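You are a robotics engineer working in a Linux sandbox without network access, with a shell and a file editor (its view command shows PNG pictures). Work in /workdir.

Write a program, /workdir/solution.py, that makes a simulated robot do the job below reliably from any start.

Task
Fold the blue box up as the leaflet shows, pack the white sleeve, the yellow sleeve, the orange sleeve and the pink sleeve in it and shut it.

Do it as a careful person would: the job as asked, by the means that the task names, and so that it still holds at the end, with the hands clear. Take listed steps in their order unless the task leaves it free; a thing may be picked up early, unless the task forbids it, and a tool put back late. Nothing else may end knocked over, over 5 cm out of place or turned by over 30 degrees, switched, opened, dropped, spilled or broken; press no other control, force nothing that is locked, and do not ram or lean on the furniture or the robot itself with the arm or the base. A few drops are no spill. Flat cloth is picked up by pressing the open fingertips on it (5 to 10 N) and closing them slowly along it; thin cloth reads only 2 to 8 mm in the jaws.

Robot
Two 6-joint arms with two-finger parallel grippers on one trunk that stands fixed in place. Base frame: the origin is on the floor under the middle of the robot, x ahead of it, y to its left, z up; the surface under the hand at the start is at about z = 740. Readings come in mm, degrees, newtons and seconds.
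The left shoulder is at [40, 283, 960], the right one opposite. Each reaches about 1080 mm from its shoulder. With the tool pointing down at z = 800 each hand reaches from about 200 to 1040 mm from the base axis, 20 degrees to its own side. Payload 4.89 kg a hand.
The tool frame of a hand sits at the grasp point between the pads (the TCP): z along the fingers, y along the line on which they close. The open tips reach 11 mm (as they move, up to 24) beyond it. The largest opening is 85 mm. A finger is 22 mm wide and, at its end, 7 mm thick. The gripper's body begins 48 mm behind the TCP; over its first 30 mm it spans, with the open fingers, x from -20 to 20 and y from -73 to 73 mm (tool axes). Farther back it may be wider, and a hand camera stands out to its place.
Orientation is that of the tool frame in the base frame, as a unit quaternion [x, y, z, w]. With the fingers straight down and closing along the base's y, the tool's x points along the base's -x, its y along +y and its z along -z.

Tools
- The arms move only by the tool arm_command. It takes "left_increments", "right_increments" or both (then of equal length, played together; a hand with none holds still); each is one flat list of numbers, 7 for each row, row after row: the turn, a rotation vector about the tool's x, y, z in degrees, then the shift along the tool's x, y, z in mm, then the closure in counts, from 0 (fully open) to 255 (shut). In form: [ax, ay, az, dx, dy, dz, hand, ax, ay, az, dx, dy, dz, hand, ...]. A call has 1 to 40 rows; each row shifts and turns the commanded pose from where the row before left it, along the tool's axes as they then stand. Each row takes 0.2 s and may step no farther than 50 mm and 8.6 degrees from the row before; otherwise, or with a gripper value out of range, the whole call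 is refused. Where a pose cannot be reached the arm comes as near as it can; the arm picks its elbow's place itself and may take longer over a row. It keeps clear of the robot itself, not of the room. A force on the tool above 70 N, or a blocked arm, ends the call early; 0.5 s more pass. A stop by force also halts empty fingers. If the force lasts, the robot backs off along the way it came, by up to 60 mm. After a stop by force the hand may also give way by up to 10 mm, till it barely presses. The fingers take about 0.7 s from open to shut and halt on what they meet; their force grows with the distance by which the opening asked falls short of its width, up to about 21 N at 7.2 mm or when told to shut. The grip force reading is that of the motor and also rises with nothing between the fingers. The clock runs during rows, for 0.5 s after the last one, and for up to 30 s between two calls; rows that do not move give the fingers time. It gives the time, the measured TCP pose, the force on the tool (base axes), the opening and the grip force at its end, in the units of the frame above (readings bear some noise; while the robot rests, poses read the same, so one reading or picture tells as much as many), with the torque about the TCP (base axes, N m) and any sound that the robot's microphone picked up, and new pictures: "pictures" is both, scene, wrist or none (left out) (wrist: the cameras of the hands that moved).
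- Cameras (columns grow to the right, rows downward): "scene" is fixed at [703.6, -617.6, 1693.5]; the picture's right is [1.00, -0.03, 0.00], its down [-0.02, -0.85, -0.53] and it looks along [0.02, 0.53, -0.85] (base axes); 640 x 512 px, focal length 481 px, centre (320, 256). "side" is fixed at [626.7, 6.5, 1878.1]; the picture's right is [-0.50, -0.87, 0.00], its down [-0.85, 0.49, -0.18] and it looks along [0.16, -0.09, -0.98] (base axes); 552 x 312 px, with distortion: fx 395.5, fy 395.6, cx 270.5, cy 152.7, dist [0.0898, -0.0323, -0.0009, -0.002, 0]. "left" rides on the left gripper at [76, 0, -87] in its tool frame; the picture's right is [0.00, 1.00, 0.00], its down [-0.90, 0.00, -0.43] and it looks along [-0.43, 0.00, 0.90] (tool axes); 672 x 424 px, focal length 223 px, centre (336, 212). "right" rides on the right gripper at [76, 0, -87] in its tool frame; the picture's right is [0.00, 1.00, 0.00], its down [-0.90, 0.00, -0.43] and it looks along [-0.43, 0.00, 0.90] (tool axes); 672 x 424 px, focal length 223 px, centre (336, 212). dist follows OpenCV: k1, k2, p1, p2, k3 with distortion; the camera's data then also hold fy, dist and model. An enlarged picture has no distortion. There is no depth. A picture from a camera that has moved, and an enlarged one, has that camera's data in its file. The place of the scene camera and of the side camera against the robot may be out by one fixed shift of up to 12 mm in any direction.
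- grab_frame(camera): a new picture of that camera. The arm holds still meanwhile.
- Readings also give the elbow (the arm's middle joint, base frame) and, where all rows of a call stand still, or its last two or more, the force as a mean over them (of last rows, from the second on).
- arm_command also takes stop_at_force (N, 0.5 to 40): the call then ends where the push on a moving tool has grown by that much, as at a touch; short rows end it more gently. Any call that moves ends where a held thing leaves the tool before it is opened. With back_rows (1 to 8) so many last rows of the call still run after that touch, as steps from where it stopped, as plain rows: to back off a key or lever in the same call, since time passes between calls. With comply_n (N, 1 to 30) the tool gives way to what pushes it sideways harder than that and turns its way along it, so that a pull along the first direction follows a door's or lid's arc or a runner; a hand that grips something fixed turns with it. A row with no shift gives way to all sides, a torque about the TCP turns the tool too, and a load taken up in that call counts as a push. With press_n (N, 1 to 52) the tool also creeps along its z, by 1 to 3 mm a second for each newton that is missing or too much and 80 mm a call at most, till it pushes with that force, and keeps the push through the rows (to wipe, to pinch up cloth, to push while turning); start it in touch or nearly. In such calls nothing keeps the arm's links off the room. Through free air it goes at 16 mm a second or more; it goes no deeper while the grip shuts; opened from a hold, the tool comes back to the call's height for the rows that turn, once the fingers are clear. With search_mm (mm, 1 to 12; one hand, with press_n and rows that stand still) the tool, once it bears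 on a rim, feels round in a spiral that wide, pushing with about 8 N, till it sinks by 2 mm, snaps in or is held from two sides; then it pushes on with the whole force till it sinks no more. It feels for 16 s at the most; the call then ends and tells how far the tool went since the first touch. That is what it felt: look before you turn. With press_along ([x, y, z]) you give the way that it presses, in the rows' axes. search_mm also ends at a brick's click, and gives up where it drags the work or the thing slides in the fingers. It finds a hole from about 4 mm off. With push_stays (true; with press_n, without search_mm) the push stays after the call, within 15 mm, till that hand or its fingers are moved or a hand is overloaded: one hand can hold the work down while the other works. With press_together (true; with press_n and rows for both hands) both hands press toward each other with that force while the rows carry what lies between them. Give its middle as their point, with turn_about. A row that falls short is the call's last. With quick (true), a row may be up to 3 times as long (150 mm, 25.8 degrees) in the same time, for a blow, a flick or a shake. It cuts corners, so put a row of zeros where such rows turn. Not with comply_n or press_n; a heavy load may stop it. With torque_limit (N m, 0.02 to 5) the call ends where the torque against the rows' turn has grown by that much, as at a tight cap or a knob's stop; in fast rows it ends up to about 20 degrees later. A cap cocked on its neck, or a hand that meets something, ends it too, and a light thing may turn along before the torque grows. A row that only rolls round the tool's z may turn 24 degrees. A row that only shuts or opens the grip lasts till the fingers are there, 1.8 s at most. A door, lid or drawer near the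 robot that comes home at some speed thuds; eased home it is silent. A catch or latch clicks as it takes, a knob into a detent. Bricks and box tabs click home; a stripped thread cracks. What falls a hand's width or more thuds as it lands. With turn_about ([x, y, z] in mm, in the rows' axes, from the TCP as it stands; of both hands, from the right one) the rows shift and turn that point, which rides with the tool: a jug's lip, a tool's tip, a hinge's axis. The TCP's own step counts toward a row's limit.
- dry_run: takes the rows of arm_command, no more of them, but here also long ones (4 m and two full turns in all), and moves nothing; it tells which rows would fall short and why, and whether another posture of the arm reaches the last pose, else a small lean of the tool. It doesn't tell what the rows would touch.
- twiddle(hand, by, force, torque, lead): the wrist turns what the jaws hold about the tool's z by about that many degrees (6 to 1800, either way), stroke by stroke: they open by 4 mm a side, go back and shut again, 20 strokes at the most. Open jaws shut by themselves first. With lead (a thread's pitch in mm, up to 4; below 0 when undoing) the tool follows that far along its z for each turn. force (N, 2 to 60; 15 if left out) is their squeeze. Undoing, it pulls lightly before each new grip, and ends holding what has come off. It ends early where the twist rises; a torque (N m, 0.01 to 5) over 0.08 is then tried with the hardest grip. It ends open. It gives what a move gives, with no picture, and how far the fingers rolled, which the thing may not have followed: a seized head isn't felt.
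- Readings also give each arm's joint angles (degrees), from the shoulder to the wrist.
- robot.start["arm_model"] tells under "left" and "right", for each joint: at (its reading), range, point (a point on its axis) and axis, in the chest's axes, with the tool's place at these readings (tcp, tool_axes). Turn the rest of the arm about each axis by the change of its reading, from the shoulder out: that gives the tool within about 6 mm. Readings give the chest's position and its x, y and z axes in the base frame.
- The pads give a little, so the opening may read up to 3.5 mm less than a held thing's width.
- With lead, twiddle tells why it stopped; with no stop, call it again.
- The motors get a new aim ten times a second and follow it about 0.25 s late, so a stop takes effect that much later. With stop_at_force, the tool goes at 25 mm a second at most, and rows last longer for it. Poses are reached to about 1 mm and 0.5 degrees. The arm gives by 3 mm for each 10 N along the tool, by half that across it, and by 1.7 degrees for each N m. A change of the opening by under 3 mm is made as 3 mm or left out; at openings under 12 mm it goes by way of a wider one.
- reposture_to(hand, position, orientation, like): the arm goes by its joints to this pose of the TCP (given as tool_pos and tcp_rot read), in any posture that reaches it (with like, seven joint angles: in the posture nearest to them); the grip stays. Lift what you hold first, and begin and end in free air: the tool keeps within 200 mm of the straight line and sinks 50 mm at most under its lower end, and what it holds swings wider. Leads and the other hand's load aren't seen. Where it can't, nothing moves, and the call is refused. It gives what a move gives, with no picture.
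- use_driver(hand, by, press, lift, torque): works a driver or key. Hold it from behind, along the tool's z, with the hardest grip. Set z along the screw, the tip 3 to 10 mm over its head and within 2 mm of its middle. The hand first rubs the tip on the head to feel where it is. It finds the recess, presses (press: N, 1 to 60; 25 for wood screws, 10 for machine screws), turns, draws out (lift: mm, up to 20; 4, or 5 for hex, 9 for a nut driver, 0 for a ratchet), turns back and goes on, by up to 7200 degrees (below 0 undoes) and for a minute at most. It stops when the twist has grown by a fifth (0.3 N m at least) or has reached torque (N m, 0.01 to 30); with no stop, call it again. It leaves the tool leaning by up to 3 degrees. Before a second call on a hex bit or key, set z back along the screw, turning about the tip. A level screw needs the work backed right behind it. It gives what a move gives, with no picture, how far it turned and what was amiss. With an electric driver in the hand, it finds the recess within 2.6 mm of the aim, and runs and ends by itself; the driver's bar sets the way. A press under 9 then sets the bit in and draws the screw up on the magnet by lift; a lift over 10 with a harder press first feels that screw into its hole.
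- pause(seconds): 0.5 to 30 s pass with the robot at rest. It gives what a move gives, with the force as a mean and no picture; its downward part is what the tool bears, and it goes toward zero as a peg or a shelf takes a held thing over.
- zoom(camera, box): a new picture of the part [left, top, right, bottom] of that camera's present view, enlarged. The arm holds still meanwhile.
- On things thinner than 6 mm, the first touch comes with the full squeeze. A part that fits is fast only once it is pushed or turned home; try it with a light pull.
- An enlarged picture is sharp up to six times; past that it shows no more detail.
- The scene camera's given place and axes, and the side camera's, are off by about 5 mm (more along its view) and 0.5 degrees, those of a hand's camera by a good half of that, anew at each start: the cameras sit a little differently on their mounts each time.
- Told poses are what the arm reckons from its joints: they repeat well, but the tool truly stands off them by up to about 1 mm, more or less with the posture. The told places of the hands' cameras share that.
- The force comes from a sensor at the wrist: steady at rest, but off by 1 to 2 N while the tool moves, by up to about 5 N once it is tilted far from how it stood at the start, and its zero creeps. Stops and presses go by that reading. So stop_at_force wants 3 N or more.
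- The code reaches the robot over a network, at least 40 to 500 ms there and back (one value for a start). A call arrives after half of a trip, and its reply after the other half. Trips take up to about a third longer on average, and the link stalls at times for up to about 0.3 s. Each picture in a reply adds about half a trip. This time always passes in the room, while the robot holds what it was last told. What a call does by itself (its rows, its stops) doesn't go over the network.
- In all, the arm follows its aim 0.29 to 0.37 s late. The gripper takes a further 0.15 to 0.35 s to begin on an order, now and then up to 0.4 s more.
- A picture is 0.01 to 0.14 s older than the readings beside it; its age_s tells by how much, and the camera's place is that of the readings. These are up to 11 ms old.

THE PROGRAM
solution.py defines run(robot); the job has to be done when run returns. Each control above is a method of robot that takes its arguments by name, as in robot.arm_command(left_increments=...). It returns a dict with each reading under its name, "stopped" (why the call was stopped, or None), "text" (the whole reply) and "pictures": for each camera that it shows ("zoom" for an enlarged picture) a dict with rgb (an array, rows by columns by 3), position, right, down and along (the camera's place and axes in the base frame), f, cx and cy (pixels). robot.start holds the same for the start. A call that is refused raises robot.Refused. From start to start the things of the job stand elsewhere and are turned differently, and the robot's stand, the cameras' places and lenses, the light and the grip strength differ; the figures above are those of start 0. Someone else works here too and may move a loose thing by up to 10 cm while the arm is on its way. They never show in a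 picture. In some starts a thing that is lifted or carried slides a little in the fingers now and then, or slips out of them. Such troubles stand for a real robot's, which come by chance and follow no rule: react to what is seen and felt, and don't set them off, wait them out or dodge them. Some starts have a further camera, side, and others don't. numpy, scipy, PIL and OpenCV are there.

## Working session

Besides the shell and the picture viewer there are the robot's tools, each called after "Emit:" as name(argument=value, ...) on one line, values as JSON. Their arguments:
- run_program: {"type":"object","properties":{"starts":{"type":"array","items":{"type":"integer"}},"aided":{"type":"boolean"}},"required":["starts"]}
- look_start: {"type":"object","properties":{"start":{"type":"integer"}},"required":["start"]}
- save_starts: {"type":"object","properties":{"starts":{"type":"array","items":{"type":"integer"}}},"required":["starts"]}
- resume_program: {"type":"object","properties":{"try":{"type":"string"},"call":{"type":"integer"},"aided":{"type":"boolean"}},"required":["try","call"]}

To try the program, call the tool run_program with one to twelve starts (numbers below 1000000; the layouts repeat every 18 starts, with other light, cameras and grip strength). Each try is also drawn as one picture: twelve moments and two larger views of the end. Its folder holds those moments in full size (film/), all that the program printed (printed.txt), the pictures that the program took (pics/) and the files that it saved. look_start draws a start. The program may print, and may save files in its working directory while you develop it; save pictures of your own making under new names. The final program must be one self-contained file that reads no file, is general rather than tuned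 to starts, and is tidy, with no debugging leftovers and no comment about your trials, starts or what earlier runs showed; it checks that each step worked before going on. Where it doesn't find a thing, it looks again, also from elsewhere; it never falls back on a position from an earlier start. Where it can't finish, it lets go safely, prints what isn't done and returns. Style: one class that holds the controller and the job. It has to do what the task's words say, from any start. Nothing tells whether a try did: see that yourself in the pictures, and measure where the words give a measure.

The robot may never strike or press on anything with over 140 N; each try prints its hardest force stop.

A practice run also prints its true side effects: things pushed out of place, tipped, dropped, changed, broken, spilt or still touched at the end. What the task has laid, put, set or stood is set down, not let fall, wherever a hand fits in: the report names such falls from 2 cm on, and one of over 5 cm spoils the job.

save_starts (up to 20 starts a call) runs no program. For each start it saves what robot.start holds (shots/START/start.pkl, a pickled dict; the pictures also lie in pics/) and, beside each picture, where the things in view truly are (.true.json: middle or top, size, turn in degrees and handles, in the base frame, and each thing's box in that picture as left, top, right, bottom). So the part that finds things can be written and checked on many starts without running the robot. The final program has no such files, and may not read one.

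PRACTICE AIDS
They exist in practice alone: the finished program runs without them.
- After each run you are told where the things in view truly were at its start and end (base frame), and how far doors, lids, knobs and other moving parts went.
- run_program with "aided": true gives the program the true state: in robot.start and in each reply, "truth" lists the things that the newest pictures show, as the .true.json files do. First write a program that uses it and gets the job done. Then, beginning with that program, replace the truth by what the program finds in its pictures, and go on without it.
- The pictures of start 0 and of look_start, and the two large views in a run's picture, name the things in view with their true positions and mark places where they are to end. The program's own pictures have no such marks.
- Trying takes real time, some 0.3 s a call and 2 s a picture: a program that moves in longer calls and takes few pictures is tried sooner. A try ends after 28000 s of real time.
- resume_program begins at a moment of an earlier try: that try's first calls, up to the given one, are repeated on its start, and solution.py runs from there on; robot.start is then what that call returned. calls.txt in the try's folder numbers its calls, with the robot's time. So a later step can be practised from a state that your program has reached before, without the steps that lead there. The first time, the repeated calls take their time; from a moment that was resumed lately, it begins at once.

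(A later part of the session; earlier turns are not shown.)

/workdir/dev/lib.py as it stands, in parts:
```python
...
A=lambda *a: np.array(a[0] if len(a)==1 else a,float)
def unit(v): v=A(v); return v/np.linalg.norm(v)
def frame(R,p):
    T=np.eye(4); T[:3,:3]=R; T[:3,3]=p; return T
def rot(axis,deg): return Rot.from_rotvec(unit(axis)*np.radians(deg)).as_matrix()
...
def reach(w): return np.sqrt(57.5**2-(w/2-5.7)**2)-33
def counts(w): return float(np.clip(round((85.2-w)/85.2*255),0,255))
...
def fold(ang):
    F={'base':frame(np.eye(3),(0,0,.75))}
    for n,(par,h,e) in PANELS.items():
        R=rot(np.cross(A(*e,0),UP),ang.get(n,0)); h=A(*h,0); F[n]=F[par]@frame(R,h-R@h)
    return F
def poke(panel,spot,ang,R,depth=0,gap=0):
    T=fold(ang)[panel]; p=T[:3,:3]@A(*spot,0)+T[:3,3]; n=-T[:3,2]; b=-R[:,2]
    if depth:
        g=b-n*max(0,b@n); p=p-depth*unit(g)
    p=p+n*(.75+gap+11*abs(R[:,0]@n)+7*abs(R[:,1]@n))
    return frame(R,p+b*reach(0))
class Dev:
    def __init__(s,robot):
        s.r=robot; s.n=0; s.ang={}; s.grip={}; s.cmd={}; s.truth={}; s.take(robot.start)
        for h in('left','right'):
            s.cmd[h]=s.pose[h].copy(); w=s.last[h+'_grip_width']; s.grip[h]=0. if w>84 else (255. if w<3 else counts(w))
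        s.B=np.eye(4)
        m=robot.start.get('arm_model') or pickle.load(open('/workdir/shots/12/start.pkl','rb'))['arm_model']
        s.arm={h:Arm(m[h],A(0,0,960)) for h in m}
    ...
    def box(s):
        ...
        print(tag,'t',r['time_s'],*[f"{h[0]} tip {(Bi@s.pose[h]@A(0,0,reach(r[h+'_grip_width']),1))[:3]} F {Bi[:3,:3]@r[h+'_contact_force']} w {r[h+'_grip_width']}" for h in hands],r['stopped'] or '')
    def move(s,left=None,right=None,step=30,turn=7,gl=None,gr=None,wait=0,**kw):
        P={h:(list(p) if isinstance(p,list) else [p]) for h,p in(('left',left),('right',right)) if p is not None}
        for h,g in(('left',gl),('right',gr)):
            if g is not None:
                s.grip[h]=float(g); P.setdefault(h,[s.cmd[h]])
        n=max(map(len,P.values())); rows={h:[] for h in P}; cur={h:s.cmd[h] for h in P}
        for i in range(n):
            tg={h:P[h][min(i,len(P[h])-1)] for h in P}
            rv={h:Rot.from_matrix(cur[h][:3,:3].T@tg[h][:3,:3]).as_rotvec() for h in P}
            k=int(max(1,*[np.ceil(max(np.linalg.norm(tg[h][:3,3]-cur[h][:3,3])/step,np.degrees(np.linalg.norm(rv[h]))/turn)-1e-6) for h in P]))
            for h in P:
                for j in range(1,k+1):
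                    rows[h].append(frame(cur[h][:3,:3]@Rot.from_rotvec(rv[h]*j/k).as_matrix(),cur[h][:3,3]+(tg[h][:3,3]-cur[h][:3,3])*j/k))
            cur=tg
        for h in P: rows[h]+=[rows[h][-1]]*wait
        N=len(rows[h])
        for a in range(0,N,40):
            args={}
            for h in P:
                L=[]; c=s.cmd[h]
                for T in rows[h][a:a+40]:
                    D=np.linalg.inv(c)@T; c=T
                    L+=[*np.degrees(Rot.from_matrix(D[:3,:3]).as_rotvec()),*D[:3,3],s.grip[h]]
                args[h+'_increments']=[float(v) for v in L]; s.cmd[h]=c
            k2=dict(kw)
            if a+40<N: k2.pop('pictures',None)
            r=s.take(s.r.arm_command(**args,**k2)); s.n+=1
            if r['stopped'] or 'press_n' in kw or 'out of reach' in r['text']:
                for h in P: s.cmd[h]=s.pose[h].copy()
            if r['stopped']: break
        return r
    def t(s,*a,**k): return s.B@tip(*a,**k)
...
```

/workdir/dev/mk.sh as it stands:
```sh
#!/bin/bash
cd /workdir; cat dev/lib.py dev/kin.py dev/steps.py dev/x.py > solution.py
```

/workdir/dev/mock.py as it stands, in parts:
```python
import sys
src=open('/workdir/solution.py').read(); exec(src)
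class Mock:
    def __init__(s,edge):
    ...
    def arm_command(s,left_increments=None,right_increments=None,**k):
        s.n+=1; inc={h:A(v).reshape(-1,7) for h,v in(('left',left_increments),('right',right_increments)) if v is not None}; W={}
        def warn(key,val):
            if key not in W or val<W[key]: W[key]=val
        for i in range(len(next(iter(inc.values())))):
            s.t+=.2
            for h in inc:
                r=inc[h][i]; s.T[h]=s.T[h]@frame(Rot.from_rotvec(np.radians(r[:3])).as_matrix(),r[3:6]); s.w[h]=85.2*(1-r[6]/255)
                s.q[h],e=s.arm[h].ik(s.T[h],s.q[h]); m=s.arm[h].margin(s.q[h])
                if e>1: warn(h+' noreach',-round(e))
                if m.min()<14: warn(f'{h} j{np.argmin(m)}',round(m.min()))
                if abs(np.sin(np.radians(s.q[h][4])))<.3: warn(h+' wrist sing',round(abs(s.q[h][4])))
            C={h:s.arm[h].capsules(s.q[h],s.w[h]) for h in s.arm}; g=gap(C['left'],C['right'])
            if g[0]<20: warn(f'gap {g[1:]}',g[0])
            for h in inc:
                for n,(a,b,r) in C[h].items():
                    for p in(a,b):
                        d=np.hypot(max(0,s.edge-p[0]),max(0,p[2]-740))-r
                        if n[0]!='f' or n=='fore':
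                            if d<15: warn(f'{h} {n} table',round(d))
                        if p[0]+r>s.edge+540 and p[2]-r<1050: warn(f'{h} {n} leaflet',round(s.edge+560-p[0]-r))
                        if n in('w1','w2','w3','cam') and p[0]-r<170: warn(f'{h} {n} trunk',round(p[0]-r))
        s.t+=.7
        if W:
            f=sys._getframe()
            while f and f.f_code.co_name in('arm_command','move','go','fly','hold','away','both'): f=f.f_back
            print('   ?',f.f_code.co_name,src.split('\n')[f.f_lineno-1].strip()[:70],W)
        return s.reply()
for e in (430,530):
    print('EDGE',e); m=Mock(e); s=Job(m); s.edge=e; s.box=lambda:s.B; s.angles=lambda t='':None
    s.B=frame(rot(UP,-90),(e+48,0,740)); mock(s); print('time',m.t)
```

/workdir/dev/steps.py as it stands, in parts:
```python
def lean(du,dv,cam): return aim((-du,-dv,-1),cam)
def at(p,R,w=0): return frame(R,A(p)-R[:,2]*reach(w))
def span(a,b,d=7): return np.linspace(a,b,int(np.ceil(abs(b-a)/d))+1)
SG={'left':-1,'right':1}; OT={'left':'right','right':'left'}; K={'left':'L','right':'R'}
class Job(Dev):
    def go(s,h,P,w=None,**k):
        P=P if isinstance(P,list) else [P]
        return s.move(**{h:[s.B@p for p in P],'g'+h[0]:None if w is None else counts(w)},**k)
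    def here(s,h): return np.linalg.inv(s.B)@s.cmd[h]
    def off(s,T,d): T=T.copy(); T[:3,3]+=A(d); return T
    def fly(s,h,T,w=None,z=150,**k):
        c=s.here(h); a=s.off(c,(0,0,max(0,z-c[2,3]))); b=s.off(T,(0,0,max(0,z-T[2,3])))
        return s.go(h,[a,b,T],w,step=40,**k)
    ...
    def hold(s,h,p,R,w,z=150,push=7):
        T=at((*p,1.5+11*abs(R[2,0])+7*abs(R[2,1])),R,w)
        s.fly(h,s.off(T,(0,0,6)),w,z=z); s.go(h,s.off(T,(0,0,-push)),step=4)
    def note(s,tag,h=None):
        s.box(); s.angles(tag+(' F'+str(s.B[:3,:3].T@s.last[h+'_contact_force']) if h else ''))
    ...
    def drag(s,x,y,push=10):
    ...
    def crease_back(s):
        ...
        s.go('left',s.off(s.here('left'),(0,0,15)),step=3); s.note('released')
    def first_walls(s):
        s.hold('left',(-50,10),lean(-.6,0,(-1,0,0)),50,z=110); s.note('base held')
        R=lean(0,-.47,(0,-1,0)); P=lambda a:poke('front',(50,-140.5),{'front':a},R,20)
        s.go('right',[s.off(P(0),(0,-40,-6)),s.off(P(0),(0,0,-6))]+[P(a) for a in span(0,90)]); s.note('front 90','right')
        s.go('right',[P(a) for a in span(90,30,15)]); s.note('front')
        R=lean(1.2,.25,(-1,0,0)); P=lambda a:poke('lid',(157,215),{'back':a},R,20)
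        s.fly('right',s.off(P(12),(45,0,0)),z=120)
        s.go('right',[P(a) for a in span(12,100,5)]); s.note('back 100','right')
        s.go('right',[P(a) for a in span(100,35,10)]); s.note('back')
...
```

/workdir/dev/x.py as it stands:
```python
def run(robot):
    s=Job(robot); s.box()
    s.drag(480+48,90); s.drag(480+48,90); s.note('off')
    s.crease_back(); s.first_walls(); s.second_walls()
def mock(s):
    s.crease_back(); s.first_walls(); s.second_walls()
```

View /workdir/runs/012_start9/film.png

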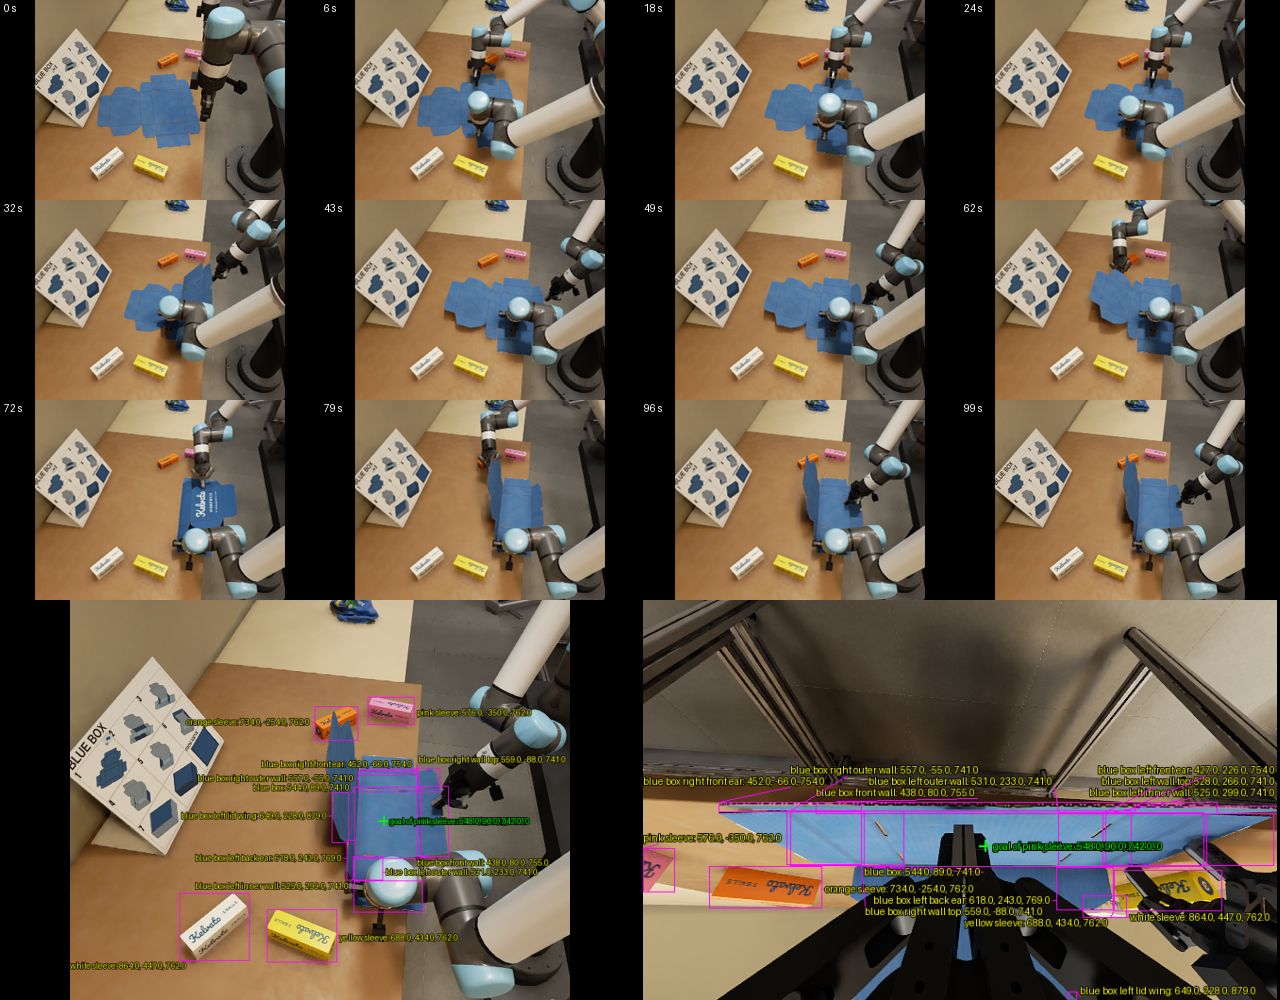

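```bash
cd /workdir; cat runs/012_start9/calls.txt | cut -c1-150 | tail -22; ls runs/012_start9/film
```

```text
13 32.1 s arm_command
14 36.1 s arm_command
15 37.1 s arm_command
16 38.9 s arm_command
17 41.1 s arm_command
18 42.7 s arm_command
19 47.3 s arm_command
20 49.1 s arm_command
21 54.9 s arm_command
22 59.7 s arm_command
23 62.1 s arm_command
24 64.3 s arm_command
25 65.9 s arm_command
26 71.7 s arm_command
27 75.3 s pause
28 78.7 s arm_command
29 80.3 s arm_command
30 82.9 s arm_command
31 87.9 s arm_command
32 92.3 s arm_command
33 95.9 s pause
34 98.7 s arm_command
00_0s.png
01_6s.png
02_18s.png
03_24s.png
04_32s.png
05_43s.png
06_49s.png
07_62s.png
08_72s.png
09_79s.png
10_96s.png
11_99s.png
```

```bash
cd /workdir && python3 - <<'E'
import re
s=open('dev/lib.py').read()
old=s[s.index("    def move(s,left=None"):s.index("        N=len(rows[h])")]
new='''    def move(s,left=None,right=None,step=30,turn=7,gl=None,gr=None,wait=0,**kw):
        P={h:(list(p) if isinstance(p,list) else [p]) for h,p in(('left',left),('right',right)) if p is not None}
        G={}
        for h,g in(('left',gl),('right',gr)):
            if isinstance(g,list): G[h]=g
            elif g is not None:
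                s.grip[h]=float(g); P.setdefault(h,[s.cmd[h]])
        n=max(map(len,P.values())); rows={h:[] for h in P}; cur={h:s.cmd[h] for h in P}; grips={h:[] for h in P}
        for i in range(n):
            tg={h:P[h][min(i,len(P[h])-1)] for h in P}
            rv={h:Rot.from_matrix(cur[h][:3,:3].T@tg[h][:3,:3]).as_rotvec() for h in P}
            k=int(max(1,*[np.ceil(max(np.linalg.norm(tg[h][:3,3]-cur[h][:3,3])/step,np.degrees(np.linalg.norm(rv[h]))/turn)-1e-6) for h in P]))
            for h in P:
                if h in G: s.grip[h]=float(G[h][min(i,len(G[h])-1)])
                for j in range(1,k+1):
                    rows[h].append(frame(cur[h][:3,:3]@Rot.from_rotvec(rv[h]*j/k).as_matrix(),cur[h][:3,3]+(tg[h][:3,3]-cur[h][:3,3])*j/k)); grips[h].append(s.grip[h])
            cur=tg
        for h in P: rows[h]+=[rows[h][-1]]*wait; grips[h]+=[grips[h][-1]]*wait
'''
s=s.replace(old,new)
s=s.replace("for T in rows[h][a:a+40]:","for T,g in zip(rows[h][a:a+40],grips[h][a:a+40]):").replace("*D[:3,3],s.grip[h]]","*D[:3,3],g]")
open('dev/lib.py','w').write(s)
s=open('dev/steps.py').read()
s=s.replace("None if w is None else counts(w)},**k)","None if w is None else [counts(x) for x in w] if isinstance(w,list) else counts(w)},**k)",1)
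s=s[:s.index("    def first_walls")]+'''    def back_wall(s):
        s.hold('left',(-50,-10),lean(-.6,0,(-1,0,0)),50,z=110); s.note('base held')
        R=lean(1.2,.25,(-1,0,0)); P=lambda a:poke('lid',(157,215),{'back':a},R,20+max(0,a-90)*.6)
        s.fly('right',s.off(P(12),(45,0,0)),z=120)
        s.go('right',[P(a) for a in span(12,108,6)]); s.note('back 108','right')
        s.go('right',[P(a) for a in span(108,40,12)]); s.note('back')
        s.hold('left',(-212,20),lean(-.5,0,(-1,0,0)),85,z=60); s.note('side held')
        s.go('right',[P(a) for a in span(40,156,6)],wait=10); s.note('back 146','right')
        s.go('right',[P(a) for a in span(156,66,10)]+[s.off(P(66),(60,0,0))]); s.note('back')
    def middle(s,h,z=110):
        g=SG[h]; s.hold(h,(45*g,10),lean(.35*g,0,(g,0,0)),50,z=z)
    def front_wall(s):
        s.middle('left',60); s.note('base held')
        R=lean(.15,-.47,(0,-1,0)); P=lambda a:poke('front',(70,-140.5),{'front':a},R,20-max(0,a-60)*.07)
        s.go('right',s.off(s.here('right'),(0,-250,0)))
        s.fly('right',s.off(P(0),(0,-30,-6)),z=90)
        s.go('right',[s.off(P(0),(0,0,-6))]+[P(a) for a in span(0,150)],wait=10); s.note('front 150','right')
        s.go('right',[P(a) for a in span(150,65,12)]); s.note('front')
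    def ears(s,h,top=160):
        g=SG[h]; k=K[h]; w={'front':80,'back':78}
        R=lean(.3*g,-.1,(0,-1,0)); P=lambda a:poke('fear'+k,(165*g,-108),{**w,'fear'+k:a},R)
        s.fly(h,P(-12),0,z=75)
        s.go(h,[P(a) for a in span(-12,top,10)],wait=5); s.note('front ear',h)
        s.go(h,[P(a) for a in span(top,70,15)]); s.note('front ear')
        def P(a):
            f=np.clip((a-30)/100,0,1)
            return poke('bear'+k,(168*g,108),{**w,'bear'+k:a},lean((.9-.6*f)*g,.2-.45*f,(0,-1,0)))
        s.go(h,[s.off(P(-14),(60*g,-110,0)),s.off(P(-14),(45*g,0,0)),P(-14)]); s.note('behind')
        s.go(h,[P(a) for a in span(-14,top,10)],wait=5); s.note('back ear',h)
        s.go(h,[P(a) for a in span(top,70,15)]); s.note('back ear')
    def side_up(s,h):
        g=SG[h]; k=K[h]
        R=lean(.2*g,-.47,(0,-1,0)); P=lambda a:poke('outer'+k,(205*g,-75),{'outer'+k:a},R,20)
        s.fly(h,s.off(P(0),(0,-30,-6)),0,z=60)
        s.go(h,[s.off(P(0),(0,0,-6))]+[P(a) for a in span(0,92,6)]); s.note('side 90',h)
        s.go(h,[P(a) for a in span(92,36,12)]+[s.off(P(36),(0,-30,0))]); s.note('side')
'''
open('dev/steps.py','w').write(s)
open('dev/x.py','w').write('''def run(robot):
    s=Job(robot); s.box(); mock(s)
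def mock(s):
    s.back_wall(); s.front_wall(); s.ears('right')
    s.middle('right'); s.go('left',s.off(s.here('left'),(0,0,10)),step=5); s.ears('left'); s.side_up('left')
''')
E
dev/mk.sh; sed -i 's/for e in (430,530)/for e in (480,)/; s/if n in(.w1.,.w2.,.w3.,.cam.) and p\[0\]-r<170/if n in("w1","w2","w3","cam") and p[0]-r<110/' dev/mock.py; python3 dev/mock.py
```

```text
EDGE 480
   ? side_up s.fly(h,s.off(P(0),(0,-30,-6)),0,z=60) {'left j2': 11}
   ? side_up s.go(h,[P(a) for a in span(92,36,12)]+[s.off(P(36),(0,-30,0))]); s.not {'left j2': 12}
time 108.90000000000084
```

Emit:
resume_program(try="012_start9", call=16, aided=true)

```text
start 9: the program ran to its end; ended at 151 s after 33 calls; force stops 2, the hardest at 80 N; side effects: dozen box is still touched; picture: runs/013_start9/film.png
truly, at the start (base frame, mm): blue box middle [679.0, 78.0, 741.0], turned -73.0 degrees; white sleeve middle [864.0, 447.0, 762.0], turned -123.0 degrees; blue box inside top [683.0, 79.0, 742.0], turned -73.0 degrees; yellow sleeve middle [688.0, 434.0, 762.0], turned -12.0 degrees; orange sleeve middle [734.0, -260.0, 762.0], turned -132.0 degrees; pink sleeve middle [576.0, -350.0, 762.0], turned -8.0 degrees; blue box right front ear middle [618.0, -93.0, 741.0], turned to -0.0 degrees (shut 90.0, open 0.0); blue box front wall middle [574.0, 47.0, 741.0], turned to 0.0 degrees (shut 90.0, open 0.0); blue box left inner wall middle [619.0, 280.0, 741.0], turned to 0.0 degrees (shut 90.0, open 0.0); blue box right wall top middle [730.0, -92.0, 741.0], turned to 0.0 degrees (shut 90.0, open 0.0); blue box right outer wall middle [720.0, -60.0, 741.0], turned to 0.0 degrees (shut 90.0, open 0.0); blue box right inner wall middle [739.0, -124.0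, 741.0], turned to 0.0 degrees (shut 90.0, open 0.0); blue box left wall top middle [628.0, 249.0, 741.0], turned to 0.0 degrees (shut 90.0, open 0.0); blue box left front ear middle [533.0, 188.0, 741.0], turned to -0.0 degrees (shut 90.0, open 0.0); blue box left outer wall middle [638.0, 217.0, 741.0], turned to 0.0 degrees (shut 90.0, open 0.0); blue box left back ear middle [740.0, 250.0, 741.0], turned to 0.0 degrees (shut 90.0, open 0.0)
truly, at the end (base frame, mm): blue box middle [568.0, 98.0, 741.0], turned -95.0 degrees; white sleeve middle [864.0, 447.0, 762.0], turned -123.0 degrees; blue box inside top [572.0, 97.0, 742.0], turned -95.0 degrees; yellow sleeve middle [688.0, 434.0, 762.0], turned -12.0 degrees; orange sleeve middle [733.0, -246.0, 762.0], turned -132.0 degrees; pink sleeve middle [576.0, -350.0, 762.0], turned -8.0 degrees; blue box left front ear middle [499.0, 250.0, 770.0], turned to 0.0 degrees (shut 90.0, open 0.0); blue box right back ear middle [629.0, -24.0, 786.0], turned to 82.4 degrees (shut 90.0, open 0.0); blue box left inner wall middle [585.0, 307.0, 741.0], turned to 0.3 degrees (shut 90.0, open 0.0); blue box right outer wall middle [556.0, -46.0, 741.0], turned to 0.1 degrees (shut 90.0, open 0.0); blue box front wall middle [487.0, 104.0, 772.0], turned to 84.2 degrees (shut 90.0, open 0.0); blue box left wall top middle [583.0, 275.0, 741.0], turned to -0.1 degrees (shut 90.0, open 0.0); blue box back wall middle [666.0, 89.0, 765.0], turned to 49.5 degrees (shut 90.0, open 0.0); blue box left outer wall middle [580.0, 241.0, 741.0], turned to 0.0 degrees (shut 90.0, open 0.0); blue box right wall top middle [553.0, -80.0, 741.0], turned to 0.2 degrees (shut 90.0, open 0.0); blue box right front ear middle [474.0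, -42.0, 770.0], turned to -1.0 degrees (shut 90.0, open 0.0)
truly, parts that move: blue box right front ear turns from 90 (shut) to 0 (open) degrees: -0 at the start, -9.6 to -0 on the way, -1 at the end; blue box front wall turns from 90 (shut) to 0 (open) degrees: 0 at the start, 0 to 142.7 on the way, 84.2 at the end; blue box left inner wall turns from 90 (shut) to 0 (open) degrees: 0 at the start, 0 to 0.3 on the way, 0.3 at the end; blue box right wall top turns from 90 (shut) to 0 (open) degrees: 0 at the start, 0 to 0.5 on the way, 0.2 at the end; blue box right outer wall turns from 90 (shut) to 0 (open) degrees: 0 at the start, 0 to 0.5 on the way, 0.1 at the end; blue box right inner wall turns from 90 (shut) to 0 (open) degrees: 0 at the start, 0 to 0 on the way, -0 at the end; blue box left wall top turns from 90 (shut) to 0 (open) degrees: 0 at the start, -0.3 to 0.5 on the way, -0.1 at the end; blue box left front ear turns from 90 (shut) to 0 (open) degrees: -0 at the start, -9.6 to 0.1 on the way, 0 at the end
0 0 back=97 front=13 lid=6 wingR=23 | t 52.5 n 4
back | [535.0, 87.0, 741.0] -87.0 0 back=39 front=13 wingR=8 | t 54.9 n 5
side held | [535.0, 87.0, 741.0] -87.0 0 back=39 wingR=8 | t 58.7 n 7
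back 146 F[ 0.5 -0.7 -0.1] | [535.0, 87.0, 741.0] -87.0 0 bearL=-7 lid=22 bearR=-7 wingR=8 | t 65.7 n 8
back | [535.0, 87.0, 741.0] -87.0 0 wingR=8 | t 68.9 n 9
base held | [535.0, 87.0, 741.0] -87.0 0 back=75 front=13 lid=9 wingR=8 | t 73.6 n 11
front 150 F[ 1.6 -2.   4.4] | [541.0, 93.0, 741.0] -78.0 0 back=72 front=138 fearL=-2 lid=8 fearR=-2 | t 88.8 n 14
front | [545.0, 93.0, 741.0] -76.0 0 back=71 front=143 fearL=-10 lid=8 fearR=-10 | t 91.6 n 15
front ear F[0.3 0.1 0. ] | [545.0, 94.0, 741.0] -76.0 0 back=71 front=143 fearL=-10 lid=8 fearR=-9 | t 99.2 n 17
front ear | [546.0, 93.0, 741.0] -76.0 0 back=71 front=143 fearL=-10 fearR=-5 | t 101.4 n 18
behind | [546.0, 93.0, 741.0] -76.0 0 back=71 front=142 fearL=-10 wingR=8 | t 104.4 n 19
back ear F[ 0.7 -0.1 -0.2] | [546.0, 93.0, 741.0] -76.0 0 back=68 front=142 fearL=-10 lid=8 bearR=154 wingR=8 | t 110.0 n 20
back ear | [546.0, 93.0, 741.0] -76.0 0 back=68 front=142 fearL=-10 bearR=83 fearR=-9 wingR=8 | t 112.2 n 21
   ! 120.8 stopped in row 2 (left hand): the held thing left the tool; the commanded pose is now the measured one
front ear F[-0.5  1.6 -0.5] | [553.0, 90.0, 741.0] -82.0 0 back=66 front=138 fearL=-2 lid=8 bearR=83 fearR=-2 | t 130.8 n 26
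front ear | [559.0, 94.0, 741.0] -87.0 0 back=66 front=138 fearL=-3 bearR=83 fearR=-3 | t 133.0 n 27
behind | [573.0, 106.0, 741.0] -99.0 0 back=64 front=136 bearR=83 fearR=-1 | t 136.0 n 28
back ear F[-0.2  1.  -0.5] | [576.0, 104.0, 741.0] -101.0 0 back=46 front=134 bearL=-2 bearR=82 fearR=-1 | t 141.8 n 29
back ear | [576.0, 104.0, 741.0] -101.0 0 back=46 front=134 bearL=-2 bearR=82 fearR=-1 | t 144.0 n 30
   ! 146.4 stops so far: 1, the hardest at 70 N
   ! 146.4 stopped in row 8 (left hand): the force on the tool passed its limit at 70 N (the readings are from after the stop); the commanded pose is now the measured one
   ! 147.8 stops so far: 2, the hardest at 80 N
   ! 147.8 stopped in row 3 (left hand): the force on the tool passed its limit at 80 N (the readings are from after the stop); the commanded pose is now the measured one
side 90 F[1.  0.2 4.8] | [575.0, 105.0, 741.0] -100.0 0 back=48 front=84 fearL=-1 bearR=82 | t 147.8 n 32
   ! 150.6 stops so far: 2, the hardest at 80 N
side | [568.0, 98.0, 741.0] -95.0 0 back=50 front=84 bearR=82 | t 150.6 n 33
```

```bash
cd /workdir; ls runs/013_start9/film; python3 -c "
from PIL import Image
import glob
f=sorted(glob.glob('runs/013_start9/film/*.png'))
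im=[Image.open(x) for x in f]; print(im[0].size)
W=Image.new('RGB',(1500,1000))
for i,k in enumerate([3,4,5,6,7,8]):
    W.paste(im[k].crop((230,130,530,430)).resize((500,500),Image.LANCZOS),((i%3)*500,(i//3)*500))
W.save('dev/v.png')"
```

```text
00_0s.png
01_12s.png
02_24s.png
03_37s.png
04_48s.png
05_66s.png
06_71s.png
07_89s.png
08_110s.png
09_125s.png
10_142s.png
11_151s.png
(640, 400)
```

View /workdir/dev/v.png

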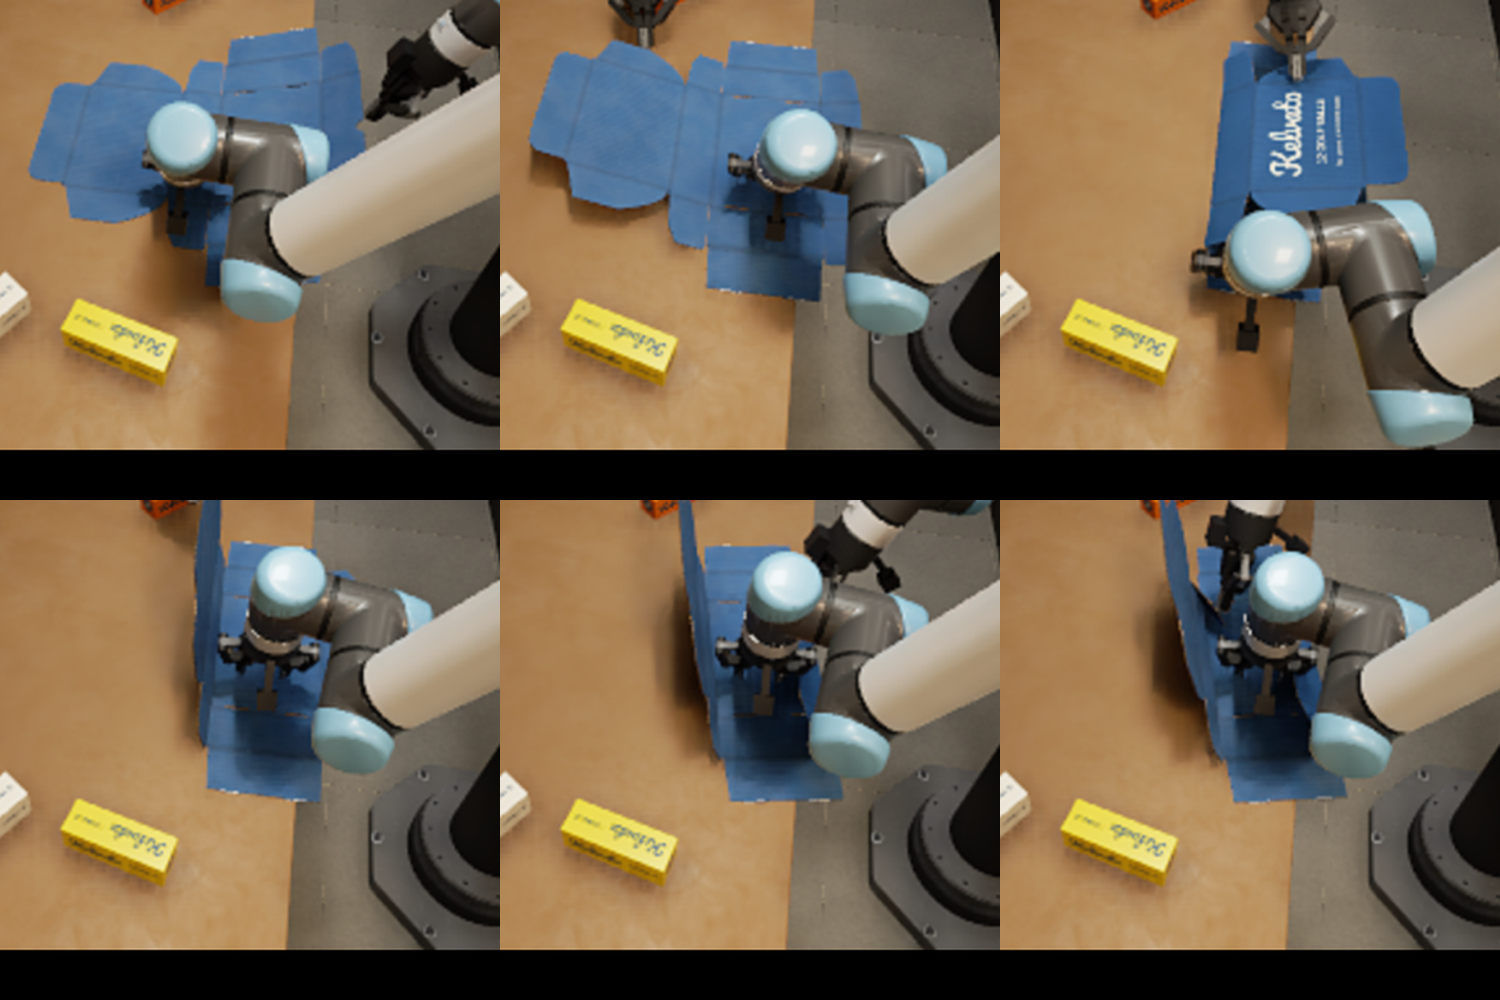

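```bash
cd /workdir && cat > dev/clear.py <<'E'
import cv2
POLY={'base':[(-113.2,-78.3),(113.2,-78.3),(113.2,78.3),(-113.2,78.3)],'front':[(-111,-78.3),(111,-78.3),(111,-140.5),(-111,-140.5)],
 'back':[(-111,78.3),(111,78.3),(111,140.5),(-111,140.5)],'lid':[(-105,140.5),(105,140.5),(105,294.9),(-105,294.9)],
 'flap':[(-101,294.9),(101,294.9),(101,332),(95,346),(80,352),(-80,352),(-95,346),(-101,332)]}
for k,g in(('L',-1),('R',1)):
    m=lambda P,sv=1:[(g*u,sv*v) for u,v in P]
    ear=[(111,81),(182,81),(185,84),(185,123),(160,135.5),(111,139.5)]
    POLY.update({'fear'+k:m(ear,-1),'bear'+k:m(ear),'outer'+k:m([(113.2,-78.5),(175.2,-78.5),(175.2,78.5),(113.2,78.5)]),
     'top'+k:m([(175.2,-78),(180.1,-78),(180.1,78),(175.2,78)]),'inner'+k:m([(180.1,-76),(241.5,-73.5),(241.5,73.5),(180.1,76)]),
     'wing'+k:m([(105,291),(159,272),(159,208),(147,182),(133,160),(120,147),(105,142)])})
DT={}
for n,P in POLY.items():
    im=np.ones((900,900),np.uint8); cv2.fillPoly(im,[np.round((A(P)+450)*16).astype(np.int32)],0,shift=4); DT[n]=cv2.distanceTransform(im,cv2.DIST_L2,5)
def slab(poly,hx,d=2.5):
    poly=A(poly); E=np.vstack([a+(b-a)*np.linspace(0,1,int(np.linalg.norm(b-a)/d)+2)[:,None] for a,b in zip(poly,np.roll(poly,-1,0))])
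    X=np.linspace(-hx,hx,int(2*hx/d)+2); return A([(x,*e) for x in X for e in E])
def bar(a,b,r):
    a=A(a);b=A(b);t=unit(b-a);n=A(-t[1],t[0]); return [a-t*r*.7+n*r*.7,a+n*r,b+n*r,b+t*r*.7+n*r*.7,b+t*r,b+t*r*.7-n*r*.7,b-n*r,a-n*r,a-t*r*.7-n*r*.7,a-t*r]
_G={}
def cloud(w):
    w=int(round(w))
    if w in _G: return _G[w]
    t=reach(w); y=w/2; q=.8*(1-w/85.2); drv=(30.6+31.5*np.cos(q)+3.76*np.sin(q),54.9+31.5*np.sin(q)-3.76*np.cos(q)-138.4)
    F={'tip':slab([(y,t),(y+7,t),(y+8,t-19),(y+13,t-37),(y,t-37)],11),
       'knuckle':np.vstack([slab(bar((y+7.5,t-44.5),(y+25.5,t-51),6),13.5,4),slab(bar((y+7.5,t-44.5),(13.2,-77.5),6),19.5,4),slab(bar((y+25.5,t-51),drv,5.5),6,4),slab(bar(drv,(30.6,-83.5),6),12,4)])}
    F={k:np.vstack([v,v*A(1,-1,1)]) for k,v in F.items()}
    a=np.radians(np.arange(0,360,8))
    F['palm']=np.vstack([slab([(-25,-48),(25,-48),(42,-78),(-42,-78)],20,5)]+[np.c_[r*np.cos(a),r*np.sin(a),0*a+z] for z in np.arange(-80,-285,-6) for r in [39 if z>-135 else 43]])
    c=slab([(-22,0),(22,0),(22,-26),(-22,-26)],22,5)@rot((0,1,0),-25.5).T+A(76,0,-87)
    F['cam']=np.vstack([c,A([(x,0,-87-20-(87-x)*.5) for x in range(40,90,5)])]); _G[w]=F; return F
def clearance(T,w,ang):
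    F=fold(ang); out={}
    for part,X in cloud(w).items():
        Xb=X@T[:3,:3].T+T[:3,3]
        for n in POLY:
            L=(Xb-F[n][:3,3])@F[n][:3,:3]; i=np.clip(np.round(L[:,:2]+450).astype(int),0,899)
            out[part,n]=float(np.hypot(DT[n][i[:,1],i[:,0]],L[:,2]).min()-.75)
    return out
ANG={}; _poke=poke
def poke(panel,spot,ang,*a,**k):
    T=_poke(panel,spot,ang,*a,**k); ANG[T.tobytes()]=dict(ang); return T
def tag(T,ang): ANG[T.tobytes()]=dict(ang); return T
def watch(s,rest,limit=7):
    rest=dict(rest); cur=dict(rest); go=s.go; s.rest=rest
    def wrapped(h,P,w=None,**k):
        L=P if isinstance(P,list) else [P]; T0=s.here(h); W={}
        for i,T in enumerate(L):
            ww=85.2*(1-s.grip[h]/255) if w is None else w[i] if isinstance(w,list) else w
            plan=ANG.get(T.tobytes(),{}); act=list(plan)[-1:] if not plan.get('all') else [x for x in plan if x!='all']
            new={**rest,**{n:max(plan[n],rest.get(n,0)) for n in act}}
            rv=Rot.from_matrix(T0[:3,:3].T@T[:3,:3]).as_rotvec(); m=int(max(np.linalg.norm(T[:3,3]-T0[:3,3])/8,np.linalg.norm(rv)*10))+1
            for f in np.arange(1,m+1)/m:
                X=frame(T0[:3,:3]@Rot.from_rotvec(rv*f).as_matrix(),T0[:3,3]+f*(T[:3,3]-T0[:3,3]))
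                ang={n:cur.get(n,0)+f*(new[n]-cur.get(n,0)) for n in new}
                for hh,XX,w2 in((h,X,ww),(OT[h],s.here(OT[h]),85.2*(1-s.grip[OT[h]]/255))):
                    for (part,n),d in clearance(XX,w2,ang).items():
                        key=f'{hh[0]}.{part}/{n}'
                        if part=='tip' and XX[2,3]<30 and abs(fold(ang)[n][2,2])>.999 and (hh!=h or not plan): continue
                        if part=='tip' and hh==h and act and (n in act or n[:4] in('wing','inne') and n[-1]==K[h]): continue
                        if d<limit and d<W.get(key,(99,))[0]-.6: W[key]=(round(d),f'{plan[act[-1]]:.0f}' if act else f'w{i}')
            cur.update(new); T0=T
            for n in act: rest[n]=max(rest.get(n,0),.57*new[n]-5)
        if W:
            f=sys._getframe().f_back
            while f.f_code.co_name in('fly','hold','away','both','middle'): f=f.f_back
            print('   c',f.f_code.co_name,src.split('\n')[f.f_lineno-1].strip()[:45],'::',' '.join(f'{k}={v[0]}@{v[1]}' for k,v in W.items()))
        return go(h,P,w,**k)
    s.go=wrapped
E
python3 - <<'E'
s=open('/workdir/dev/mock.py').read()
s=s.replace("exec(src)\n","exec(src); exec(open('/workdir/dev/clear.py').read())\n",1).replace("('arm_command','move','go',","('arm_command','move','wrapped','middle','go',")
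s=s.replace("mock(s); print","watch(s,globals().get('REST',{})); mock(s); print")
open('/workdir/dev/mock.py','w').write(s)
E
echo "REST={'back':16,'front':13}" >> dev/x.py; echo "def tag(T,ang): return T" >> dev/lib.py; dev/mk.sh; time python3 dev/mock.py
```

```text
EDGE 480
   c back_wall s.hold('left',(-50,-10),lean(-.6,0,(-1,0,0)), :: l.tip/base=6@w2
   c back_wall s.go('right',[P(a) for a in span(12,108,6)]); :: l.knuckle/lid=-1@108 l.knuckle/wingL=-1@108 l.palm/wingL=-1@108 r.knuckle/wingR=1@108 l.knuckle/back=6@108 l.palm/lid=6@108
   c back_wall s.go('right',[P(a) for a in span(108,40,12)]) :: r.knuckle/wingR=1@108 l.knuckle/back=6@108 l.knuckle/lid=-1@108 l.knuckle/wingL=-1@108 l.palm/lid=6@108 l.palm/wingL=-1@108
   c back_wall s.hold('left',(-212,20),lean(-.5,0,(-1,0,0)), :: r.tip/wingR=-1@w0
   c back_wall s.hold('left',(-212,20),lean(-.5,0,(-1,0,0)), :: r.tip/wingR=-1@w0
   c back_wall s.go('right',[P(a) for a in span(40,156,6)],w :: r.knuckle/wingR=0@110
   c back_wall s.go('right',[P(a) for a in span(156,66,10)]+ :: r.knuckle/wingR=-1@116 r.tip/wingR=0@w10
   c front_wall s.middle('left',60); s.note('base held') :: l.tip/innerL=6@w0 l.tip/base=6@w2
   c front_wall s.go('right',[s.off(P(0),(0,0,-6))]+[P(a) for :: r.tip/front=0@w0 r.tip/fearR=-1@14 r.knuckle/fearR=3@w0 l.knuckle/front=-1@123 l.tip/front=-1@150
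   c front_wall s.go('right',[P(a) for a in span(150,65,12)]) :: l.tip/front=-1@150 l.knuckle/front=-1@150 r.tip/fearR=5@86
   c mock s.middle('right'); s.go('left',s.off(s.here(' :: r.tip/bearR=3@w0 r.tip/base=6@w2
   c ears s.fly(h,P(-12),0,z=75) :: l.tip/fearL=-1@w1
   ? side_up s.fly(h,s.off(P(0),(0,-30,-6)),0,z=60) {'left j2': 11}
   c side_up s.go(h,[s.off(P(0),(0,0,-6))]+[P(a) for a in  :: l.knuckle/innerL=-1@29 l.tip/topL=1@80
   c side_up s.go(h,[P(a) for a in span(92,36,12)]+[s.off( :: l.tip/topL=1@81 l.knuckle/innerL=-1@81 l.tip/innerL=7@w6
   ? side_up s.go(h,[P(a) for a in span(92,36,12)]+[s.off(P(36),(0,-30,0))]); s.not {'left j2': 12}
time 108.90000000000084
real	0m16.847s
user	0m16.788s
sys	0m0.124s
```

```bash
cd /workdir && python3 - <<'E'
s=open('dev/lib.py').read()
s=s.replace("""            if r['stopped']: break
""","""            if r['stopped'] and 'left the tool' in r['stopped'] and not s.carry:
                i=a+int(re.search(r'row (\\d+)',r['text']).group(1))-1
                return s.move(**{h:rows[h][i:] for h in P},**{'g'+h[0]:grips[h][i:] for h in P},step=step+.01,turn=turn+.01,**kw)
            if r['stopped']:
                if 'passed its limit' in r['stopped']: raise RuntimeError('force stop')
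                break
""").replace("s.r=robot; s.n=0;","s.r=robot; s.n=0; s.carry=False;")
open('dev/lib.py','w').write(s)
s=open('dev/steps.py').read()
s=s[:s.index("    def back_wall")]+'''    def middle(s,h,v=5,z=110,du=45,dv=0):
        g=SG[h]; s.hold(h,(du*g,v),lean(0,dv,(0,-1,0)),50,z=z,push=10)
    def lift(s,h,z=110):
        c=s.here(h); s.go(h,[s.off(c,(0,0,14)),s.off(c,(0,0,z-c[2,3]))])
    def back_wall(s):
        s.middle('left',-35,dv=-.15); s.note('base held')
        R=lean(1.2,.25,(-1,0,0)); P=lambda a:poke('lid',(157,215),{'back':a},R,20+max(0,a-90)*.6)
        s.fly('right',s.off(P(10),(45,0,0)),z=120)
        s.go('right',[P(a) for a in span(10,106,6)]); s.note('back 108','right')
        s.go('right',[P(a) for a in span(106,32,12)]); s.note('back')
        s.hold('left',(-212,20),lean(-.5,0,(-1,0,0)),85,z=60,push=10); s.note('side held')
        s.go('right',[P(a) for a in span(32,156,6)],wait=10); s.note('back 146','right')
        s.go('right',[P(a) for a in span(156,64,10)]+[s.off(P(64),(60,0,0))]); s.note('back')
    def front_wall(s):
        s.lift('left',60); s.go('left',at((-200,-10,70),lean(0,0,(0,-1,0)),50),50); s.middle('left',z=60); s.note('base held')
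        R=lean(.15,-.47,(0,-1,0)); P=lambda a:poke('front',(65,-140.5),{'front':a},R,20-max(0,a-60)*.07)
        s.go('right',s.off(s.here('right'),(0,-250,0)))
        s.fly('right',s.off(P(0),(0,-30,-6)),z=90)
        s.go('right',[s.off(P(0),(0,0,-6))]+[P(a) for a in span(0,148)],wait=10); s.note('front 150','right')
        s.go('right',[P(a) for a in span(148,65,12)]); s.note('front')
    def ears(s,h,top=162):
        g=SG[h]; k=K[h]; w={'front':82,'back':76}
        R=lean(.3*g,-.1,(0,-1,0)); P=lambda a:poke('fear'+k,(165*g,-108),{**w,'fear'+k:a},R)
        s.fly(h,P(-14),0,z=105)
        s.go(h,[P(a) for a in span(-14,top,10)],wait=5); s.note('front ear',h)
        s.go(h,[P(a) for a in span(top,70,15)]); s.note('front ear')
        def P(a):
            f=np.clip((a-30)/100,0,1)
            return poke('bear'+k,(168*g,108),{**w,'bear'+k:a},lean((.9-.6*f)*g,.2-.45*f,(0,-1,0)))
        s.go(h,[s.off(P(-14),(60*g,-110,0)),s.off(P(-14),(45*g,0,0)),P(-14)]); s.note('behind')
        s.go(h,[P(a) for a in span(-14,top,10)],wait=5); s.note('back ear',h)
        s.go(h,[P(a) for a in span(top,70,15)]); s.note('back ear')
    def swap(s,h):
        o=OT[h]; s.lift(o); s.go(o,at((200*SG[o],-60,110),lean(.2*SG[o],0,(0,-1,0))),0); s.middle(h); s.note('held')
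    def side_up(s,h):
        g=SG[h]; k=K[h]
        R=lean(.3*g,-.47,(0,-1,0)); P=lambda a:poke('outer'+k,(215*g,-75),{'outer'+k:a},R,18)
        s.fly(h,s.off(P(0),(0,-30,-6)),0,z=60)
        s.go(h,[s.off(P(0),(0,0,-6))]+[P(a) for a in span(0,88,6)]); s.note('side 90',h)
        s.go(h,[P(a) for a in span(88,34,12)]+[s.off(P(34),(0,-30,0))]); s.note('side')
'''
open('dev/steps.py','w').write(s)
open('dev/x.py','w').write('''def run(robot):
    s=Job(robot); s.box(); mock(s)
def mock(s):
    s.back_wall(); s.front_wall(); s.ears('right')
    s.swap('right'); s.ears('left'); s.side_up('left'); s.swap('left'); s.side_up('right')
REST={'back':16,'front':13}
''')
E
dev/mk.sh; python3 dev/mock.py
```

```text
EDGE 480
   c back_wall s.middle('left',-35,dv=-.15); s.note('base he :: l.tip/base=6@w2
   c back_wall s.go('right',[P(a) for a in span(10,106,6)]); :: r.knuckle/wingR=3@106
   c back_wall s.go('right',[P(a) for a in span(106,32,12)]) :: r.knuckle/wingR=3@106
   c back_wall s.go('right',[P(a) for a in span(32,156,6)],w :: r.knuckle/wingR=-1@121
   c back_wall s.go('right',[P(a) for a in span(156,64,10)]+ :: r.knuckle/wingR=-1@110 r.tip/wingR=5@w11
   c front_wall s.go('right',[s.off(P(0),(0,0,-6))]+[P(a) for :: r.tip/front=0@w0 r.knuckle/fearR=3@w0 r.tip/fearR=0@13 r.knuckle/front=5@w0
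   ? front_wall s.go('right',[s.off(P(0),(0,0,-6))]+[P(a) for a in span(0,148)],wait=1 {"gap ('cam', 'f1')": 8, "gap ('cam', 'palm')": 1}
   c front_wall s.go('right',[P(a) for a in span(148,65,12)]) :: r.tip/fearR=6@101
   ? front_wall s.go('right',[P(a) for a in span(148,65,12)]); s.note('front') {"gap ('cam', 'palm')": 1, "gap ('cam', 'f1')": 8}
   c ears s.fly(h,P(-14),0,z=105) :: r.tip/front=7@w0
   c ears s.go(h,[P(a) for a in span(-14,top,10)],wait= :: r.knuckle/fearR=7@162
   c ears s.go(h,[P(a) for a in span(top,70,15)]); s.no :: r.knuckle/fearR=7@162
   c swap o=OT[h]; s.lift(o); s.go(o,at((200*SG[o],-60, :: r.tip/bearR=5@w0
   c ears s.go(h,[P(a) for a in span(-14,top,10)],wait= :: l.knuckle/fearL=7@162
   c ears s.go(h,[P(a) for a in span(top,70,15)]); s.no :: l.knuckle/fearL=7@162
   ? side_up s.fly(h,s.off(P(0),(0,-30,-6)),0,z=60) {'left j2': 8}
   c side_up s.go(h,[s.off(P(0),(0,0,-6))]+[P(a) for a in  :: l.knuckle/innerL=-1@29
   ? side_up s.go(h,[s.off(P(0),(0,0,-6))]+[P(a) for a in span(0,88,6)]); s.note('s {'left j2': 13}
   c side_up s.go(h,[P(a) for a in span(88,34,12)]+[s.off( :: l.knuckle/innerL=-1@66
   ? side_up s.go(h,[P(a) for a in span(88,34,12)]+[s.off(P(34),(0,-30,0))]); s.not {'left j2': 9}
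   c swap o=OT[h]; s.lift(o); s.go(o,at((200*SG[o],-60, :: l.tip/innerL=0@w1
   ? swap o=OT[h]; s.lift(o); s.go(o,at((200*SG[o],-60,110),lean(.2*SG[o],0,(0,- {'left j2': 10}
   ? side_up s.fly(h,s.off(P(0),(0,-30,-6)),0,z=60) {'right j2': 8}
   c side_up s.go(h,[s.off(P(0),(0,0,-6))]+[P(a) for a in  :: r.knuckle/innerR=-1@35
   ? side_up s.go(h,[s.off(P(0),(0,0,-6))]+[P(a) for a in span(0,88,6)]); s.note('s {'right j2': 13}
   c side_up s.go(h,[P(a) for a in span(88,34,12)]+[s.off( :: r.knuckle/innerR=-1@66
   ? side_up s.go(h,[P(a) for a in span(88,34,12)]+[s.off(P(34),(0,-30,0))]); s.not {'right j2': 9}
time 129.70000000000098
```

```bash
cd /workdir && python3 - <<'E'
s=open('dev/steps.py').read()
s=s.replace("R=lean(.15,-.47,(0,-1,0)); P=lambda a:poke('front',(65,-140.5)","R=lean(.3,-.47,(0,-1,0)); P=lambda a:poke('front',(85,-140.5)")
s=s.replace("s.middle('left',-35,dv=-.15)","s.middle('left',-25,dv=-.2)")
s=s.replace("s.lift(o); s.go(o,at((200*SG[o],-60,110),lean(.2*SG[o],0,(0,-1,0))),0)","s.lift(o,130); s.go(o,at((230*SG[o],-20,125),lean(.2*SG[o],0,(0,-1,0))),0)")
s=s[:s.index("    def side_up")]+'''    def side_up(s,h):
        g=SG[h]; k=K[h]
        P=lambda a:poke('outer'+k,(240.5*g,-64+min(a,60)*.5),{'outer'+k:a},lean((.85-a*.005)*g,0,(0,-1,0)),16)
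        s.fly(h,s.off(P(0),(20*g,0,-5)),0,z=60)
        s.go(h,[s.off(P(0),(0,0,-5))]+[P(a) for a in span(0,88,6)]); s.note('side 90',h)
        s.go(h,[P(a) for a in span(88,34,12)]); s.note('side')
'''
open('dev/steps.py','w').write(s)
E
sed -i 's/for e in (480,)/for e in eval(sys.argv[1])/' dev/mock.py; dev/mk.sh; python3 dev/mock.py 420, | grep -v "back_wall\|ears"
```

```text
EDGE 420
   ? front_wall s.fly('right',s.off(P(0),(0,-30,-6)),z=90) {'right j2': 10, 'right w2 trunk': 72, 'right w1 trunk': 86}
   c front_wall s.go('right',[s.off(P(0),(0,0,-6))]+[P(a) for :: r.tip/front=-1@w0 r.knuckle/fearR=1@w0 r.tip/fearR=2@13
   ? front_wall s.go('right',[s.off(P(0),(0,0,-6))]+[P(a) for a in span(0,148)],wait=1 {'right j2': 13, 'right w2 trunk': 97}
   c front_wall s.go('right',[P(a) for a in span(148,65,12)]) :: r.tip/fearR=2@136
   c swap o=OT[h]; s.lift(o,130); s.go(o,at((230*SG[o], :: r.tip/bearR=5@w0
   ? side_up s.fly(h,s.off(P(0),(20*g,0,-5)),0,z=60) {'left palm table': -3}
   ? side_up s.go(h,[s.off(P(0),(0,0,-5))]+[P(a) for a in span(0,88,6)]); s.note('s {'left palm table': -3}
   c swap o=OT[h]; s.lift(o,130); s.go(o,at((230*SG[o], :: l.tip/innerL=-1@w1
   ? side_up s.fly(h,s.off(P(0),(20*g,0,-5)),0,z=60) {'right palm table': -3}
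   ? side_up s.go(h,[s.off(P(0),(0,0,-5))]+[P(a) for a in span(0,88,6)]); s.note('s {'right palm table': -3}
time 130.30000000000098
```

```bash
cd /workdir && python3 - <<'E'
s=open('dev/steps.py').read()
s=s.replace("s.go(h,[P(a) for a in span(88,34,12)]); s.note('side')","s.go(h,[P(a) for a in span(88,34,12)]+[s.off(P(34),(40*g,0,0))]); s.note('side')")
open('dev/steps.py','w').write(s)
open('dev/x.py','w').write('''def run(robot):
    s=Job(robot); s.box(); s.drag(514,90); s.note('dragged'); s.crease_back(); mock(s)
def mock(s):
    s.back_wall(); s.front_wall(); s.ears('right')
    s.swap('right'); s.ears('left'); s.side_up('left'); s.swap('left'); s.side_up('right')
REST={'back':16,'front':13}
''')
E
sed -i 's/(e+48,0,740)/(e+38,0,740)/' dev/mock.py; dev/mk.sh
```

```text
(no output)
```

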